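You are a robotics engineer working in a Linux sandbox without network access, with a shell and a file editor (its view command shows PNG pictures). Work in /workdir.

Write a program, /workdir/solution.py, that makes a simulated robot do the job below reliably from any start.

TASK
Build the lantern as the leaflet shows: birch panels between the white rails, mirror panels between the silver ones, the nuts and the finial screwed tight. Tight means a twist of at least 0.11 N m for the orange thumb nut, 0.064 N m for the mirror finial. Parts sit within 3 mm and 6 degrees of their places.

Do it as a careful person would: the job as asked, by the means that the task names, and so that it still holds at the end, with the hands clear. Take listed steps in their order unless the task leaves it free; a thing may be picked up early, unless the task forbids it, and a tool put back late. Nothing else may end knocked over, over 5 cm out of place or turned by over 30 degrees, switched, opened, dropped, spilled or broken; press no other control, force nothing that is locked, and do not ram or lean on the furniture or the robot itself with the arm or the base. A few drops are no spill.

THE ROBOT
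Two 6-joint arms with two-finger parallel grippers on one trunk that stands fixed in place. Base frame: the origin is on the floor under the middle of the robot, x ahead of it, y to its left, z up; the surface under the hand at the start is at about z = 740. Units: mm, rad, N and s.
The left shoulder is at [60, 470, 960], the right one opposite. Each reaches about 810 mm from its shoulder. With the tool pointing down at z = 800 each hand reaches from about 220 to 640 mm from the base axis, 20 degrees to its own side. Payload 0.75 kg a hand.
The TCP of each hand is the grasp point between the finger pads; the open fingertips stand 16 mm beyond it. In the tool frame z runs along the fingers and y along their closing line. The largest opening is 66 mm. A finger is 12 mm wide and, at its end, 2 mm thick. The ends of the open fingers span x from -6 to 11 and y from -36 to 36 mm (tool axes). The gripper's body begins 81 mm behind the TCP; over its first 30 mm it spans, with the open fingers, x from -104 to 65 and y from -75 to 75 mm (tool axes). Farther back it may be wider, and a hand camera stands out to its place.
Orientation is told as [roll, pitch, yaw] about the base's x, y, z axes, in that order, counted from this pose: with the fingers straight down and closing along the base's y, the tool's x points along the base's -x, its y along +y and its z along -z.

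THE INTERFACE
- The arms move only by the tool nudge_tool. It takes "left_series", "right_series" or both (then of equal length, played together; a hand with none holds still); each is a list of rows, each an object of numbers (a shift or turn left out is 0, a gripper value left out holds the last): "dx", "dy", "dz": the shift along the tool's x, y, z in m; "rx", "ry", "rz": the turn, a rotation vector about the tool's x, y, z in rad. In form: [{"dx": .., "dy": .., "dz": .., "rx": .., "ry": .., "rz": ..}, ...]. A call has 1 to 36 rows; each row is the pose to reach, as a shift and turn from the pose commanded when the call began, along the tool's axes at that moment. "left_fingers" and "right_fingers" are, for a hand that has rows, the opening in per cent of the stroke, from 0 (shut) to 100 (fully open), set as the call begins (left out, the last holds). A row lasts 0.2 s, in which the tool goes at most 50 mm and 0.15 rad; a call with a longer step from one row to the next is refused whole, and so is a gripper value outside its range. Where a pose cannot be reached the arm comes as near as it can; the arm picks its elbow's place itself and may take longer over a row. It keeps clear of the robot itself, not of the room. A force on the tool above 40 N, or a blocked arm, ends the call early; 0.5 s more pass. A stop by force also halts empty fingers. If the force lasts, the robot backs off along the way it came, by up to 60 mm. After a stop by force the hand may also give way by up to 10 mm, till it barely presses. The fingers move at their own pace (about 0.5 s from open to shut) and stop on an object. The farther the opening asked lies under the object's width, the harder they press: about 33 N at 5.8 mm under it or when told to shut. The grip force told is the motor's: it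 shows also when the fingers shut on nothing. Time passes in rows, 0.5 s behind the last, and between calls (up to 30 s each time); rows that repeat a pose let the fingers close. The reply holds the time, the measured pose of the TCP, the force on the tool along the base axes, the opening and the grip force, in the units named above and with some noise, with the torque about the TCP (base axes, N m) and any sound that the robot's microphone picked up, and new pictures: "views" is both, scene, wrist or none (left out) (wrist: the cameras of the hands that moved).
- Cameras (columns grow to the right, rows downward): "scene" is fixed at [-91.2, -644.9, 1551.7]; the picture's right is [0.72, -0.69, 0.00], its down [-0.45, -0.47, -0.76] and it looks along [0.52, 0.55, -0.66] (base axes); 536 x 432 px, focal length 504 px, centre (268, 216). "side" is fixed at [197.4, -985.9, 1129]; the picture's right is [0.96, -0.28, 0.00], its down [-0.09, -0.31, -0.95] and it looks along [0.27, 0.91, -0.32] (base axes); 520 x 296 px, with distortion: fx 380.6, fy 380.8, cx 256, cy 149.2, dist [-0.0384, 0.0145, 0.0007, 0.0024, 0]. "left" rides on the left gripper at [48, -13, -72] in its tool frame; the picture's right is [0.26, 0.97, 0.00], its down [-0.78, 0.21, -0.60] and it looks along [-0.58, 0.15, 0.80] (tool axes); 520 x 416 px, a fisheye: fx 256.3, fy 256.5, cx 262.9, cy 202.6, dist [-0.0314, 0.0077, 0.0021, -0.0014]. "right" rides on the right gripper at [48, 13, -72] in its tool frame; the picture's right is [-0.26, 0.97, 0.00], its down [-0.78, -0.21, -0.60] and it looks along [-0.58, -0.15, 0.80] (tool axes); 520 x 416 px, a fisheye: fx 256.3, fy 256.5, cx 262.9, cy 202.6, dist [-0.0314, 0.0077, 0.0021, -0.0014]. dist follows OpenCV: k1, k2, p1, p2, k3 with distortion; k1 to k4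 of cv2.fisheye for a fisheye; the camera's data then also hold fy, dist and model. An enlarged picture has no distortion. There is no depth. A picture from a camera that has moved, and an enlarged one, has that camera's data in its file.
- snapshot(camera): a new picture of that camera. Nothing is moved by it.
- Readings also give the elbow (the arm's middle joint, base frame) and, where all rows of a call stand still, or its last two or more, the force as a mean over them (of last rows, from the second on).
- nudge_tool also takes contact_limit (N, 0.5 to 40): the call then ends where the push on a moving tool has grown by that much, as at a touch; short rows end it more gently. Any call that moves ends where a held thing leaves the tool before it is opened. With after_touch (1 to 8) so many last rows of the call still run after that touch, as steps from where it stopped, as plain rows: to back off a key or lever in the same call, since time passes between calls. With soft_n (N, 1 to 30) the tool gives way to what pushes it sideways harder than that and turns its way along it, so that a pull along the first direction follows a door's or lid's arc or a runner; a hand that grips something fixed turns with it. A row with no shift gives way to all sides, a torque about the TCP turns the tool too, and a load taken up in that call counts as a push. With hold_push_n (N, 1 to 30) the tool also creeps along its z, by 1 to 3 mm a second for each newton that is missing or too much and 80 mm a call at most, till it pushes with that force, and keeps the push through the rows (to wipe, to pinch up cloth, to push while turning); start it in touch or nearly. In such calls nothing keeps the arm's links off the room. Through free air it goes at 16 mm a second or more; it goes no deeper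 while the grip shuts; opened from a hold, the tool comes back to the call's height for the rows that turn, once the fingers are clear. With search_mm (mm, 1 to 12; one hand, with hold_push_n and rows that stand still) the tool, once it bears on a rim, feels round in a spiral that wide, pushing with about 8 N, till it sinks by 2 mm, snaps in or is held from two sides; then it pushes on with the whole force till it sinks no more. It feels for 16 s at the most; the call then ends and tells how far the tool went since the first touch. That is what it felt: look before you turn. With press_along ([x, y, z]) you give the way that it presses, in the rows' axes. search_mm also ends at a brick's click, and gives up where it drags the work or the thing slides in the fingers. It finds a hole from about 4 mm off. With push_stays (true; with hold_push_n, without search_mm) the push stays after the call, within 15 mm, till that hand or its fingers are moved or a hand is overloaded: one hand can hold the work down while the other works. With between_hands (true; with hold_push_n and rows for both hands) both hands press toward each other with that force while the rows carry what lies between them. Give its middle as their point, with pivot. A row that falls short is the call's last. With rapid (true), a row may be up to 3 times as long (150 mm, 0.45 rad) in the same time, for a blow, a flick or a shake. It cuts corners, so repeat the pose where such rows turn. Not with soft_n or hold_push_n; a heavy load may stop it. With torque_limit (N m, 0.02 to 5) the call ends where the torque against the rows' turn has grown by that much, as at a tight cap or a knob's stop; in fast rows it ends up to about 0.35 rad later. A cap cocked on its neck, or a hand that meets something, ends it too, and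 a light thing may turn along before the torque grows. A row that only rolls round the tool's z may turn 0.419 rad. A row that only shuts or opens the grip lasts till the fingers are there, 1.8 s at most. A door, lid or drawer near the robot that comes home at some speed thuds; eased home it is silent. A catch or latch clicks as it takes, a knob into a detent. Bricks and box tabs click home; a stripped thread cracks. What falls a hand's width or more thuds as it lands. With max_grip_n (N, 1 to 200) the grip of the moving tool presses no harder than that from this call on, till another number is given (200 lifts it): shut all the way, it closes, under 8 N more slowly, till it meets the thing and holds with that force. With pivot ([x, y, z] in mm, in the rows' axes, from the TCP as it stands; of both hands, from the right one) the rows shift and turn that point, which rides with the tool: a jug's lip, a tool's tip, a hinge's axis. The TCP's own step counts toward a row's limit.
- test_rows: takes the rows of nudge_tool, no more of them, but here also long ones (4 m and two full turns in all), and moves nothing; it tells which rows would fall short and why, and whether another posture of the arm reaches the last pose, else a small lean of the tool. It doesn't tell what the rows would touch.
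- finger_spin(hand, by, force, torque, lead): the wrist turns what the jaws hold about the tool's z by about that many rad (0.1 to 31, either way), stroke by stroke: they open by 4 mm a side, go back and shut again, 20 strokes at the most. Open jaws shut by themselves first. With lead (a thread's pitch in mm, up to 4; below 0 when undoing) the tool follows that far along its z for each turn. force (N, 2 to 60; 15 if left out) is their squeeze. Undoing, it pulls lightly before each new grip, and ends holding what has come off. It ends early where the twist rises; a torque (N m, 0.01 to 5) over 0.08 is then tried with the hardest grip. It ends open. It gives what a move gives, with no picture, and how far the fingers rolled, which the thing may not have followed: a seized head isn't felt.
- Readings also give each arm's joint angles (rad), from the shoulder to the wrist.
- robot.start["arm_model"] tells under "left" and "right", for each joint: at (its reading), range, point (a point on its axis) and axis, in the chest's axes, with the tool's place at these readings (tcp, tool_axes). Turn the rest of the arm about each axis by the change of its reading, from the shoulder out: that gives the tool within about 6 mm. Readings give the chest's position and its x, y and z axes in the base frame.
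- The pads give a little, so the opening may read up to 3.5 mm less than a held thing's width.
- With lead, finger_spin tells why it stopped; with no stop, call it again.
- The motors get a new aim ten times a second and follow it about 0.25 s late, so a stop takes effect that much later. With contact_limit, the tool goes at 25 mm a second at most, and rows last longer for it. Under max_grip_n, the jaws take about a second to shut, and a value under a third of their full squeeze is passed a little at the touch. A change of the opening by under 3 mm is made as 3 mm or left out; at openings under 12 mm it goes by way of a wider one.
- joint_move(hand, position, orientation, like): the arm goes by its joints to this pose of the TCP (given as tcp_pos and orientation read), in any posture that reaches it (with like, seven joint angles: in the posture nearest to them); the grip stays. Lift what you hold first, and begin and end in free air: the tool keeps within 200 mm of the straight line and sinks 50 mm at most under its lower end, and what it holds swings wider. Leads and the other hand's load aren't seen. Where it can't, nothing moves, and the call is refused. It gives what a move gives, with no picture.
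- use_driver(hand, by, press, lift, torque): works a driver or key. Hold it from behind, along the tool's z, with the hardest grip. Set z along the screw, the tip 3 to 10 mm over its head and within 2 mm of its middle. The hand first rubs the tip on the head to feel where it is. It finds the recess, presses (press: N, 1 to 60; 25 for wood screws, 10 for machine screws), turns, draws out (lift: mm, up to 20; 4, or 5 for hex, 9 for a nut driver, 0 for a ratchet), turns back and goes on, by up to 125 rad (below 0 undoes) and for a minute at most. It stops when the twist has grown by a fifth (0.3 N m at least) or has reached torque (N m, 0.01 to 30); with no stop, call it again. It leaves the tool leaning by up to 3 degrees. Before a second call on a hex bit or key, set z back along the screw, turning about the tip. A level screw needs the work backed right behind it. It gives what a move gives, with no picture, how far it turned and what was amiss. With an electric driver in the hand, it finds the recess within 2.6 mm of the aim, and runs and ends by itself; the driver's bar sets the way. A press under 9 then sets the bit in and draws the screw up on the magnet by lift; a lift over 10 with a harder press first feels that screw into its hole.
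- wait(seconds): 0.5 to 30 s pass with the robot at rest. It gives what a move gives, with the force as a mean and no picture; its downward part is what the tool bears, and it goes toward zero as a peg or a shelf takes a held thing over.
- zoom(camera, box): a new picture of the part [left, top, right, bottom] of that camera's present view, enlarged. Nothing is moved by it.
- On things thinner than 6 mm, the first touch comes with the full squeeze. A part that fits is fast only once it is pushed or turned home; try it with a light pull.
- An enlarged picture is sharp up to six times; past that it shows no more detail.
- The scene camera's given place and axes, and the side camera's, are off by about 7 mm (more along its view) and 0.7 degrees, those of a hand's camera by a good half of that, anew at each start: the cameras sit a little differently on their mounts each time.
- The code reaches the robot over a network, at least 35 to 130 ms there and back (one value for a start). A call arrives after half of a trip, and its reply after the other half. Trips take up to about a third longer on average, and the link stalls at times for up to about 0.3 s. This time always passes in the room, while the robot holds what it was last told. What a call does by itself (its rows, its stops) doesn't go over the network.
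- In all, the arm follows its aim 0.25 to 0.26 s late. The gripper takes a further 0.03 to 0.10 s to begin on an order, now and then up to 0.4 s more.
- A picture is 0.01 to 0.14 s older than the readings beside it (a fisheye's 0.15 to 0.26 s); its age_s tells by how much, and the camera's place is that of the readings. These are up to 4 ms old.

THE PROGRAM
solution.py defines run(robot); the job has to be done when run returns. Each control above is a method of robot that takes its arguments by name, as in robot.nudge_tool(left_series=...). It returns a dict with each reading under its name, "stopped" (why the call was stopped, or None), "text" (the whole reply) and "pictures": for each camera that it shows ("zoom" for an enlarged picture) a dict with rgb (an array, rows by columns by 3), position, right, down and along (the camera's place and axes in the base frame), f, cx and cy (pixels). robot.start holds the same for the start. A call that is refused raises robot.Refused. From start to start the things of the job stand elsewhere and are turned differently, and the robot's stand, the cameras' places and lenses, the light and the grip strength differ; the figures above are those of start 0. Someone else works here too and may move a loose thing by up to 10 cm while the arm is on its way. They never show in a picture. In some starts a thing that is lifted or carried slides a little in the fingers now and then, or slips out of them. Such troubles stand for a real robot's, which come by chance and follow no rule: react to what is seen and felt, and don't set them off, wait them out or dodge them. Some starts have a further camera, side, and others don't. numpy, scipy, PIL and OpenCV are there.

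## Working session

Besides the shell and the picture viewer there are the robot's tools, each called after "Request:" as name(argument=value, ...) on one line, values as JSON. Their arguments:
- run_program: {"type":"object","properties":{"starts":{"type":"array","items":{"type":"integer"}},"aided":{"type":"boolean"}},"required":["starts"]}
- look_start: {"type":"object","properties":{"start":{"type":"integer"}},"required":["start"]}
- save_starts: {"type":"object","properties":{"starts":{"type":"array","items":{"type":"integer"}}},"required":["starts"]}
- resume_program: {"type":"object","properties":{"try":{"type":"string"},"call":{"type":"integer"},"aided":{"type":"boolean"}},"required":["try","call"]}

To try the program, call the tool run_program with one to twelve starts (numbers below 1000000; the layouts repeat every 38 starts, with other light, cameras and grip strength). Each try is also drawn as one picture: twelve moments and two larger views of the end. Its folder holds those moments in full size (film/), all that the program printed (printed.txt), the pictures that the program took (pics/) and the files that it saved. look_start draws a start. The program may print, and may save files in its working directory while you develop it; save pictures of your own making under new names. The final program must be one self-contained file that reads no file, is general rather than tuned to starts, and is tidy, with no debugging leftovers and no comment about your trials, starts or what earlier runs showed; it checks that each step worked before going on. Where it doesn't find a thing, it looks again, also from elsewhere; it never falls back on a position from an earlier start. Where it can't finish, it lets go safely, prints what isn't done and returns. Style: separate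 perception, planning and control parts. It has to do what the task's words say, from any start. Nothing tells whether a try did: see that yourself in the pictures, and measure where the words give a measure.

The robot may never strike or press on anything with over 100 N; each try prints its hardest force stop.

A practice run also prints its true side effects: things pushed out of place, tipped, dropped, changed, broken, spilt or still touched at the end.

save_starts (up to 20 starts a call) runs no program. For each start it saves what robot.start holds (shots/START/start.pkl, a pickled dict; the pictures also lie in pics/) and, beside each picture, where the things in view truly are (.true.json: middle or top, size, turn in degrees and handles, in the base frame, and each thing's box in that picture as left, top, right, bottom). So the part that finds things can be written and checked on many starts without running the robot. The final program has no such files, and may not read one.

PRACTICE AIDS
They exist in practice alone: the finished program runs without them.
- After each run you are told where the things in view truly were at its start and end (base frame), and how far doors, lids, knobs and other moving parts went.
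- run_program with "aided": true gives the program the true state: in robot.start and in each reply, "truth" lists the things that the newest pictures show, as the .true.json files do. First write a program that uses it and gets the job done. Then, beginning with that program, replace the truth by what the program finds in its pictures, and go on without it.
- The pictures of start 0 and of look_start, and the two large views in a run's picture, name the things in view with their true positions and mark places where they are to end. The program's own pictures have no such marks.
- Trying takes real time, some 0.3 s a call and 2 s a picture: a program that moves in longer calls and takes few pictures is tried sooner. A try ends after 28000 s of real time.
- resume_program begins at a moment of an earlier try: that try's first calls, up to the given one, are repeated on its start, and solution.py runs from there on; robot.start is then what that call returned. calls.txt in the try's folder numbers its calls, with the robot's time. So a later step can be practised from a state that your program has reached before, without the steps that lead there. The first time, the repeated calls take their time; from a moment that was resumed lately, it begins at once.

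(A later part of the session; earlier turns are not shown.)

View /workdir/tmp/a.png

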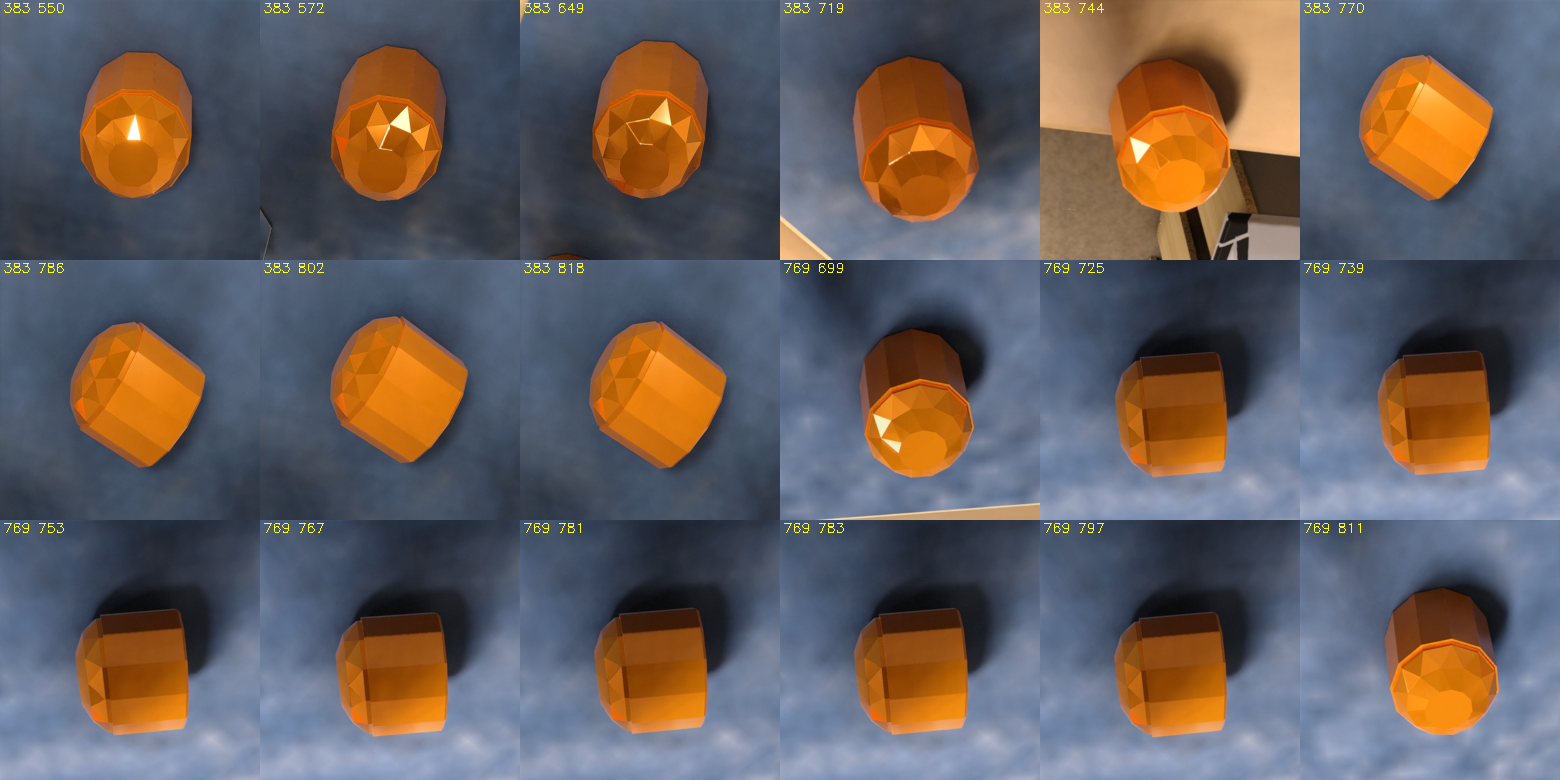

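```bash
cd /workdir && cat tmp/q1.py; OMP_NUM_THREADS=1 python3 tmp/q1.py runs/020_start132 1139 1154 right; sed -n 1027,1046p runs/020_start132/log.txt | cut -c1-200; grep -h "PLAN nut\|PLAN finial\|PECK nut\|PECK finial\|PULL" runs/020_start{128,122,115,119,383}/log.txt runs/019_start*/log.txt | cut -c1-120 | awk '{printf "%s%s", $0, (/PULL/ ? "\n" : " ")}' | sed 's/  */ /g' | cut -c1-230 | head -50
```

```text
import sys,pickle,numpy as np
np.set_printoptions(precision=3,suppress=True,linewidth=200)
run,lo,hi,side=sys.argv[1],int(sys.argv[2]),int(sys.argv[3]),sys.argv[4]
f=open(run+'/calls.pkl','rb')
while f.peek(1):
    i,n,a,r=pickle.load(f)
    if lo<=i<=hi and side+'_force' in r and n not in('zoom','snapshot'):
        print(i,n[:5],[k[0] for k in a if k.endswith('series')],len(a.get(side+'_series',[])),'%.1f'%r['t'],np.array(r[side+'_tcp_pos']),np.delete(r[side+'_joint angles'],2),np.array(r[side+'_force']),r[side+'_gripper_width'])
1141 nudge ['r'] 5 1644.2 [539.1  46.2 907.2] [ 0.698  1.117  0.403  0.524  1.072 -0.883] [6.3 5.4 1.1] 19.1
1142 nudge ['r'] 1 1645.0 [539.5  45.7 891.2] [ 0.698  1.148  0.386  0.52   1.073 -0.885] [-9.6 -8.5  0.3] 19.1
1143 nudge ['r'] 1 1645.9 [540.7  47.  899.8] [ 0.698  1.161  0.337  0.515  1.096 -0.873] [ 8.8  6.1 -2.4] 19.1
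1144 nudge ['r'] 1 1646.8 [537.5  43.3 893. ] [ 0.696  1.152  0.363  0.515  1.108 -0.869] [12.1  9.5 -2.3] 19.1
1145 nudge ['r'] 1 1647.7 [540.7  44.5 890.9] [ 0.695  1.19   0.3    0.51   1.122 -0.862] [-5.6 -4.8  0.2] 19.1
1146 nudge ['r'] 1 1648.5 [540.7  45.7 897.3] [ 0.695  1.203  0.257  0.506  1.143 -0.857] [ 5.   4.3 -2.1] 19.1
1147 nudge ['r'] 1 1649.5 [540.5  45.8 898.1] [ 0.695  1.201  0.257  0.508  1.145 -0.866] [0.3 0.3 1.1] 19.1
1148 nudge ['r'] 1 1650.3 [540.1  45.8 896. ] [ 0.695  1.203  0.258  0.51   1.143 -0.873] [1.4 1.1 1. ] 19.1
1149 nudge ['r'] 1 1651.2 [539.5  45.4 893.6] [ 0.696  1.199  0.272  0.508  1.14  -0.874] [ 0.6  0.6 -3.2] 19.1
1150 nudge ['r'] 3 1652.5 [540.   46.2 889.8] [ 0.695  1.208  0.272  0.517  1.131 -0.878] [-5.5 -3.6  9.1] 19.1
1151 nudge ['r'] 12 1655.7 [538.4  49.9 892.3] [ 0.937  1.018  0.661 -0.541  0.848  0.754] [-5.  -8.1  6.7] 19.1
1152 nudge ['r'] 2 1656.8 [538.5  50.9 892.8] [ 0.935  1.026  0.642 -0.525  0.859  0.737] [-0.4 -1.2 -2.3] 19.1
1153 nudge ['r'] 9 1659.5 [537.7  42.  883.7] [ 0.688  1.093  0.531  0.586  0.998 -0.958] [-12.4  -9.4   0.7] 33.0
1154 nudge ['r'] 11 1662.7 [530.9  48.6 885.1] [ 0.93   0.963  0.791 -0.52   0.752  0.726] [7.  9.9 2.1] 0.0
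1123 1609.6 PLAN nut right 5.31 45.00 True [ 56.4   32.56 119.1 ] 60.00
1125 1618.4 travel right 10 15.82 True
1126 1618.4 seen nut 0.92 0.90 62 [1.12 1.03 1.19 0.05 0.06 7.17]
1128 1621.9 aim right [ 0.63  0.   -3.33] 3.88
1129 1622.8 aim right [0.48 0.   1.59] 3.30
1130 1623.6 aim right [0.24 0.   1.34] 8.81
1131 1624.5 aim right [ 0.51  0.   -0.94] 9.41
1133 1627.1 gripped 19.10 [ 0.04 -0.66  4.41  0.23 -1.4  -0.45] 30.00
1136 1638.5 travel right 10 20.43 True
1136 1638.5 watch [np.float64(2.2), np.float64(2.0), np.float64(1.9), np.float64(1.9), np.float64(1.8), np.float64(1.7), np.float64(1.7), np.float64(1.7)] -inf
1137 1640.4 travel left 3 10.44 True
1139 1641.5 anchor left 0.42 566 [ 0.63  0.14 -0.17 -0.02 -0.03 -1.49]
1140 1641.5 anchor right 0.46 432 [-0.78 -0.6   0.14  0.03 -0.   -1.22]
1140 1641.5 held nut 0.84 55 [-2.1  -0.62  3.08] [ 0.62 -1.53  0.  ] [0.88 0.59 0.6 ]
1141 1644.2 aim right [-0.77  0.   -1.03] 20.20
1142 1645.0 aim right [-0.15 -0.    0.4 ] -1.29
1143 1645.9 aim right [-0.47  0.    1.33] 3.46
1144 1646.8 aim right [ 0.29  0.   -3.47] 16.40
1145 1647.7 aim right [ 1.4  -0.    0.11] -0.58
1146 1648.5 aim right [0.5  0.   0.23] 5.16
 802 1171.2 PLAN nut right 2.59 20.00 True [ -0. -65.13 119.1 ] 110.00 825 1208.3 PECK nut (0, 0) [-0.12 -0.09 -1.1 ] [0.55 0.66 0.52] 827 1212.0 PULL -0.03
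 879 1368.4 PLAN nut right 3.16 30.00 True [ 56.4 32.56 119.1 ] 100.00 902 1404.3 PECK nut (0, 0) [-0.38 0.39 -0.78] [0.8 0.72 0.39] 904 1408.3 PULL 0.02
 960 1585.9 PLAN nut right 1.57 10.00 True [-56.4 32.56 119.1 ] 300.00 979 1623.5 PECK nut (0, 0) [-0.12 -0.35 -1.32] [ 0.12 -0.63 0.34] 981 1627.3 PULL 0.08
1056 1788.3 PLAN finial right 2.34 20.00 True [ 0.09 -0.63 153.4 ] 90.00 1072 1814.6 PECK finial (0, 0) [ 0.6 -0.09 0.68] [0.73 0.36 0.06] 1074 1818.4 PULL 2.48
 528 758.1 PLAN nut right 1.92 10.00 True [ -0. -65.13 119.1 ] 200.00 553 796.2 PECK nut (0, 0) [-0.18 0.36 -0.56] [ 0.51 -0.15 0.31] 555 799.7 PULL 0.38
 610 922.8 PLAN nut right 2.27 20.00 True [ 56.4 32.56 119.1 ] 140.00 633 963.1 PECK nut (0, 0) [ 0.56 0.71 -1. ] [0.49 0.36 0.39] 635 966.7 PULL 0.14
 681 1096.3 PLAN nut right 1.62 10.00 True [-56.4 32.56 119.1 ] 300.00 703 1136.2 PECK nut (0, 0) [-0.29 0.09 -0.71] [-0.26 0.1 0.24] 705 1139.7 PULL 0.07
 772 1277.8 PLAN finial right 1.14 0.00 True [ 0.79 0.06 153.4 ] 270.00 796 1313.6 PECK finial (0, 0) [-0.29 0.02 -0.76] [0.25 0.52 0.43] 798 1317.2 PULL 0.50
 704 1049.4 PLAN nut right 2.02 0.00 True [ -0. -65.13 119.1 ] 300.00 710 1059.3 PLAN nut right 1.98 0.00 True [ -0. -65.13 119.1 ] 300.00 724 1075.6 PLAN nut right 1.95 0.00 True [ -0. -65.13 119.1 ] 300.00 747 1118.7 PECK nut (0
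 791 1228.9 PLAN nut right 2.56 20.00 True [ 56.4 32.56 119.1 ] 120.00 810 1259.4 PECK nut (0, 0) [-0.12 0.81 -0.64] [0.5 0.58 0.34] 812 1263.1 PULL 0.10
 860 1399.8 PLAN nut right 1.63 10.00 True [-56.4 32.56 119.1 ] 300.00 878 1428.2 PECK nut (0, 0) [ 0.4 0.65 -1.97] [ 0.16 -0.71 0.29] 880 1432.0 PULL -0.01
 947 1573.2 PLAN finial right 1.18 0.00 True [ 0.25 0.41 153.4 ] 270.00 971 1611.2 PECK finial (0, 0) [ 0.36 0.21 -0.76] [ 0.5 -0.61 0.36] 973 1615.1 PULL 0.32
 559 771.9 PLAN nut right 5.20 45.00 True [ -0. -65.13 119.1 ] 60.00 584 811.8 PECK nut (0, 0) [-0.94 0.17 1.63] [1.49 0.73 0.23] 600 826.9 PECK nut (0, 0) [-0.19 0.59 -1.67] [0.35 1.31 0.8 ] 602 830.1 PULL 1.52
 721 1107.6 PLAN nut right 4.70 10.00 False [-130.77 84.17 0. ] 0.00 748 1145.0 PLAN nut left 2.32 20.00 True [ 56.4 32.56 119.1 ] 120.00 768 1175.2 PECK nut (0, 0) [-0.9 0.31 -0.39] [0.06 0.43 0.16] 770 1178.8 PULL 0.14
 826 1341.6 PLAN nut right 2.97 30.00 True [-56.4 32.56 119.1 ] 110.00 859 1387.9 PECK nut (0, 0) [-1.5 -1.08 1.42] [-0.03 -0.56 -0.31] 861 1391.6 PULL 0.47
 940 1566.2 PLAN finial right 5.56 10.00 False [-182.21 45.2 0. ] 0.00 966 1599.3 PLAN finial left 3.24 40.00 True [ 0.42 -0.14 153.4 ] 90.00 981 1625.1 PECK finial (0, 0) [-0.28 -0.1 -1.58] [0.43 0.58 0.05] 983 1628.9 PULL 1.49
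 547 773.1 PLAN nut left 1.78 20.00 True [ -0. -65.13 119.1 ] 190.00 569 806.1 PLAN nut left 2.16 30.00 True [ -0. -65.13 119.1 ] 180.00 587 842.5 PECK nut (0, 0) [ 0.99 0.02 -1.13] [ 0.79 -0.3 0.3 ] 589 846.1 PULL 0.25
 646 981.4 PLAN nut left 2.77 30.00 True [ 56.4 32.56 119.1 ] 300.00 670 1019.7 PECK nut (0, 0) [-1.28 0.13 -0.77] [ 0.54 -0.59 0.45] 672 1023.5 PULL 0.25
 716 1145.1 PLAN nut right 3.53 35.00 True [-56.4 32.56 119.1 ] 100.00 741 1187.2 PLAN nut right 3.53 35.00 True [-56.4 32.56 119.1 ] 100.00 767 1232.5 PLAN nut left 1.45 10.00 True [-56.4 32.56 119.1 ] 300.00 783 1265.9 PLAN nut 
 662 946.8 PLAN nut left 2.86 30.00 True [ 56.4 32.56 119.1 ] 300.00 688 985.1 PECK nut (0, 0) [ 1.12 1.62 -1.45] [ 1.47 -0.99 -0.01] 690 988.6 PULL 0.23
 733 1108.0 PLAN nut right 3.45 35.00 True [-56.4 32.56 119.1 ] 100.00 755 1150.2 PECK nut (0, 0) [ 0.36 -0.14 -1.37] [0.36 0.38 0.23] 757 1153.9 PULL 0.87
 844 1357.0 PLAN finial right 1.14 10.00 False [-190.03 41.42 0. ] 0.00 866 1390.5 PLAN finial left 0.87 10.00 True [ 0.16 -0.66 153.4 ] 270.00 891 1427.5 PECK finial (0, 0) [ 0.57 0.21 -0.77] [ 0.95 -0.49 -0.67] 893 1431.2 PULL 3
 547 774.2 PLAN nut right 5.30 45.00 True [ -0. -65.13 119.1 ] 60.00 570 812.2 PECK nut (0, 0) [0.39 0.4 1.07] [0.38 0.96 0.09] 572 816.0 PULL 1.19
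 654 1031.4 PLAN nut right 2.66 10.00 False [-98.37 98.86 0. ] 0.00 676 1063.3 PLAN nut left 2.31 20.00 True [ 56.4 32.56 119.1 ] 120.00 700 1096.8 PECK nut (0, 0) [ 0.05 0.31 -0.59] [1.01 0.99 0.14] 702 1100.4 PULL 0.12
 749 1239.0 PLAN nut right 3.08 30.00 True [-56.4 32.56 119.1 ] 110.00 775 1279.8 PECK nut (0, 0) [-0.39 0.3 0.87] [-1.36 2.93 0.44] 777 1283.4 PULL 0.45
 858 1464.5 PLAN finial right 4.29 20.00 False [-98.96 98.27 0. ] 0.00 883 1503.5 PLAN finial left 3.82 40.00 True [ 0.55 0.5 153.4 ] 90.00 910 1540.7 PECK finial (0, 0) [ 0.72 2.96 -0.72] [4.45 1.94 0.6 ] 912 1544.7 PULL 0.44
 584 788.2 PLAN nut right 3.51 40.00 True [ -0. -65.13 119.1 ] 120.00 601 818.6 PECK nut (0, 0) [ 0.18 -0.56 0.72] [1.3 0.04 0.03] 603 822.3 PULL 0.44
 650 973.6 PLAN nut right 3.90 35.00 True [ 56.4 32.56 119.1 ] 80.00 676 1017.2 PECK nut (0, 0) [-0.69 1.46 -1.06] [0.42 1.07 0.77] 678 1020.8 PULL 0.35
 743 1192.2 PLAN nut right 1.77 10.00 True [-56.4 32.56 119.1 ] 240.00 767 1234.5 PECK nut (0, 0) [-2. 1.73 -2.55] [ 1.09 -0.06 0.75] 769 1238.0 PULL 0.09
 846 1386.4 PLAN finial right 2.75 30.00 True [ -0.15 0.23 153.4 ] 90.00 865 1417.3 PECK finial (0, 0) [-0.24 -0.7 -0.52] [-0.38 0.61 0.2 ] 867 1420.9 PULL 3.77
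 483 694.1 PLAN nut left 2.54 30.00 True [ -0. -65.13 119.1 ] 150.00 500 724.4 PECK nut (0, 0) [ 0.48 1.33 -0.95] [1.14 0.03 0.29] 502 728.1 PULL -0.28
 545 864.9 PLAN nut right 1.80 10.00 False [-128.25 81.71 0. ] 0.00 571 907.8 PLAN nut left 1.44 10.00 True [ 56.4 32.56 119.1 ] 300.00 591 942.3 PECK nut (0, 0) [ 0.2 0.86 -1.26] [ 0.37 -1.88 -0.41] 593 946.0 PULL 0.20
 634 1052.4 PLAN nut right 2.55 20.00 True [-56.4 32.56 119.1 ] 120.00 655 1094.0 PECK nut (0, 0) [ 0.04 -0.04 -1.07] [0.75 0.54 0.1 ] 657 1097.8 PULL 0.83
 731 1265.8 PLAN finial right 1.32 10.00 False [-127.63 82.68 0. ] 0.00 754 1298.2 PLAN finial left 1.01 10.00 True [ 0.44 0.19 153.4 ] 270.00 778 1336.2 PECK finial (0, 0) [-1.03 -3.12 -1.21] [ 1.25 -1.77 -0.23] 780 1340.2 PULL 4
 793 1353.1 PECK finial (0, 0) [-0.37 -0.94 -0.79] [ 1.29 -2.82 0.23] 795 1357.0 PULL 4.56
 504 704.8 PLAN nut left 3.21 35.00 True [ -0. -65.13 119.1 ] 110.00 522 733.0 PECK nut (0, 0) [-0. 0.29 -1.24] [ 1.07 0.46 -0.15] 524 736.5 PULL 0.30
 575 886.4 PLAN nut right 1.81 10.00 False [-127.07 83.54 0. ] 0.00 599 922.8 PLAN nut left 1.48 10.00 True [ 56.4 32.56 119.1 ] 310.00 617 954.3 PECK nut (0, 0) [ 0.71 0.34 -1.37] [ 0.7 -1.62 0.03] 619 957.8 PULL 0.20
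 664 1074.2 PLAN nut right 3.23 30.00 True [-56.4 32.56 119.1 ] 100.00 684 1115.3 PECK nut (0, 0) [-0.35 -0.14 -1.6 ] [0.43 0.69 0.65] 686 1118.9 PULL 0.27
 780 1327.5 PLAN finial right 2.39 10.00 False [-189.43 44.07 0. ] 0.00 802 1358.1 PLAN finial left 2.10 20.00 True [ 0.67 0.19 153.4 ] 90.00 828 1392.4 PECK finial (0, 0) [-0.28 0.26 -1.8 ] [ 0.9 1.26 -0.82] 830 1395.9 PULL 4.72
 684 1106.8 PLAN nut right 2.64 20.00 True [ -0. -65.13 119.1 ] 110.00 701 1139.1 PECK nut (0, 0) [-0.52 -0.08 0.07] [0.52 0.64 0. ] 703 1142.9 PULL -0.07
 754 1296.1 PLAN nut right 3.21 30.00 True [ 56.4 32.56 119.1 ] 100.00 773 1329.4 PECK nut (0, 0) [-0.14 -0.39 -1.06] [ 0.43 0.48 -0.1 ] 775 1333.1 PULL 0.04
 830 1510.3 PLAN nut right 1.62 10.00 True [-56.4 32.56 119.1 ] 300.00 856 1553.9 PECK nut (0, 0) [-0.27 1.59 -1.01] [ 0.05 -0.18 0.16] 858 1557.6 PULL 0.07
 922 1706.6 PLAN finial right 2.34 20.00 True [ 1.32 -0.39 153.4 ] 90.00 943 1737.1 PECK finial (0, 0) [0.65 1.02 0.64] [ 0.8 0.31 -0.05] 945 1740.8 PULL 0.70
 94 157.2 PLAN nut right 0.51 [-264.43 14.14 0. ] 1.00 123 199.0 PLAN finial right 0.43 [-265.47 -83.18 0. ] 1.00 167 253.8 PLAN nut right 1.48 [-363.44 -55.7 0. ] 1.00 194 298.4 PLAN nut right 0.55 [-158.45 65.21 -0.02] 1.00 219 
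```

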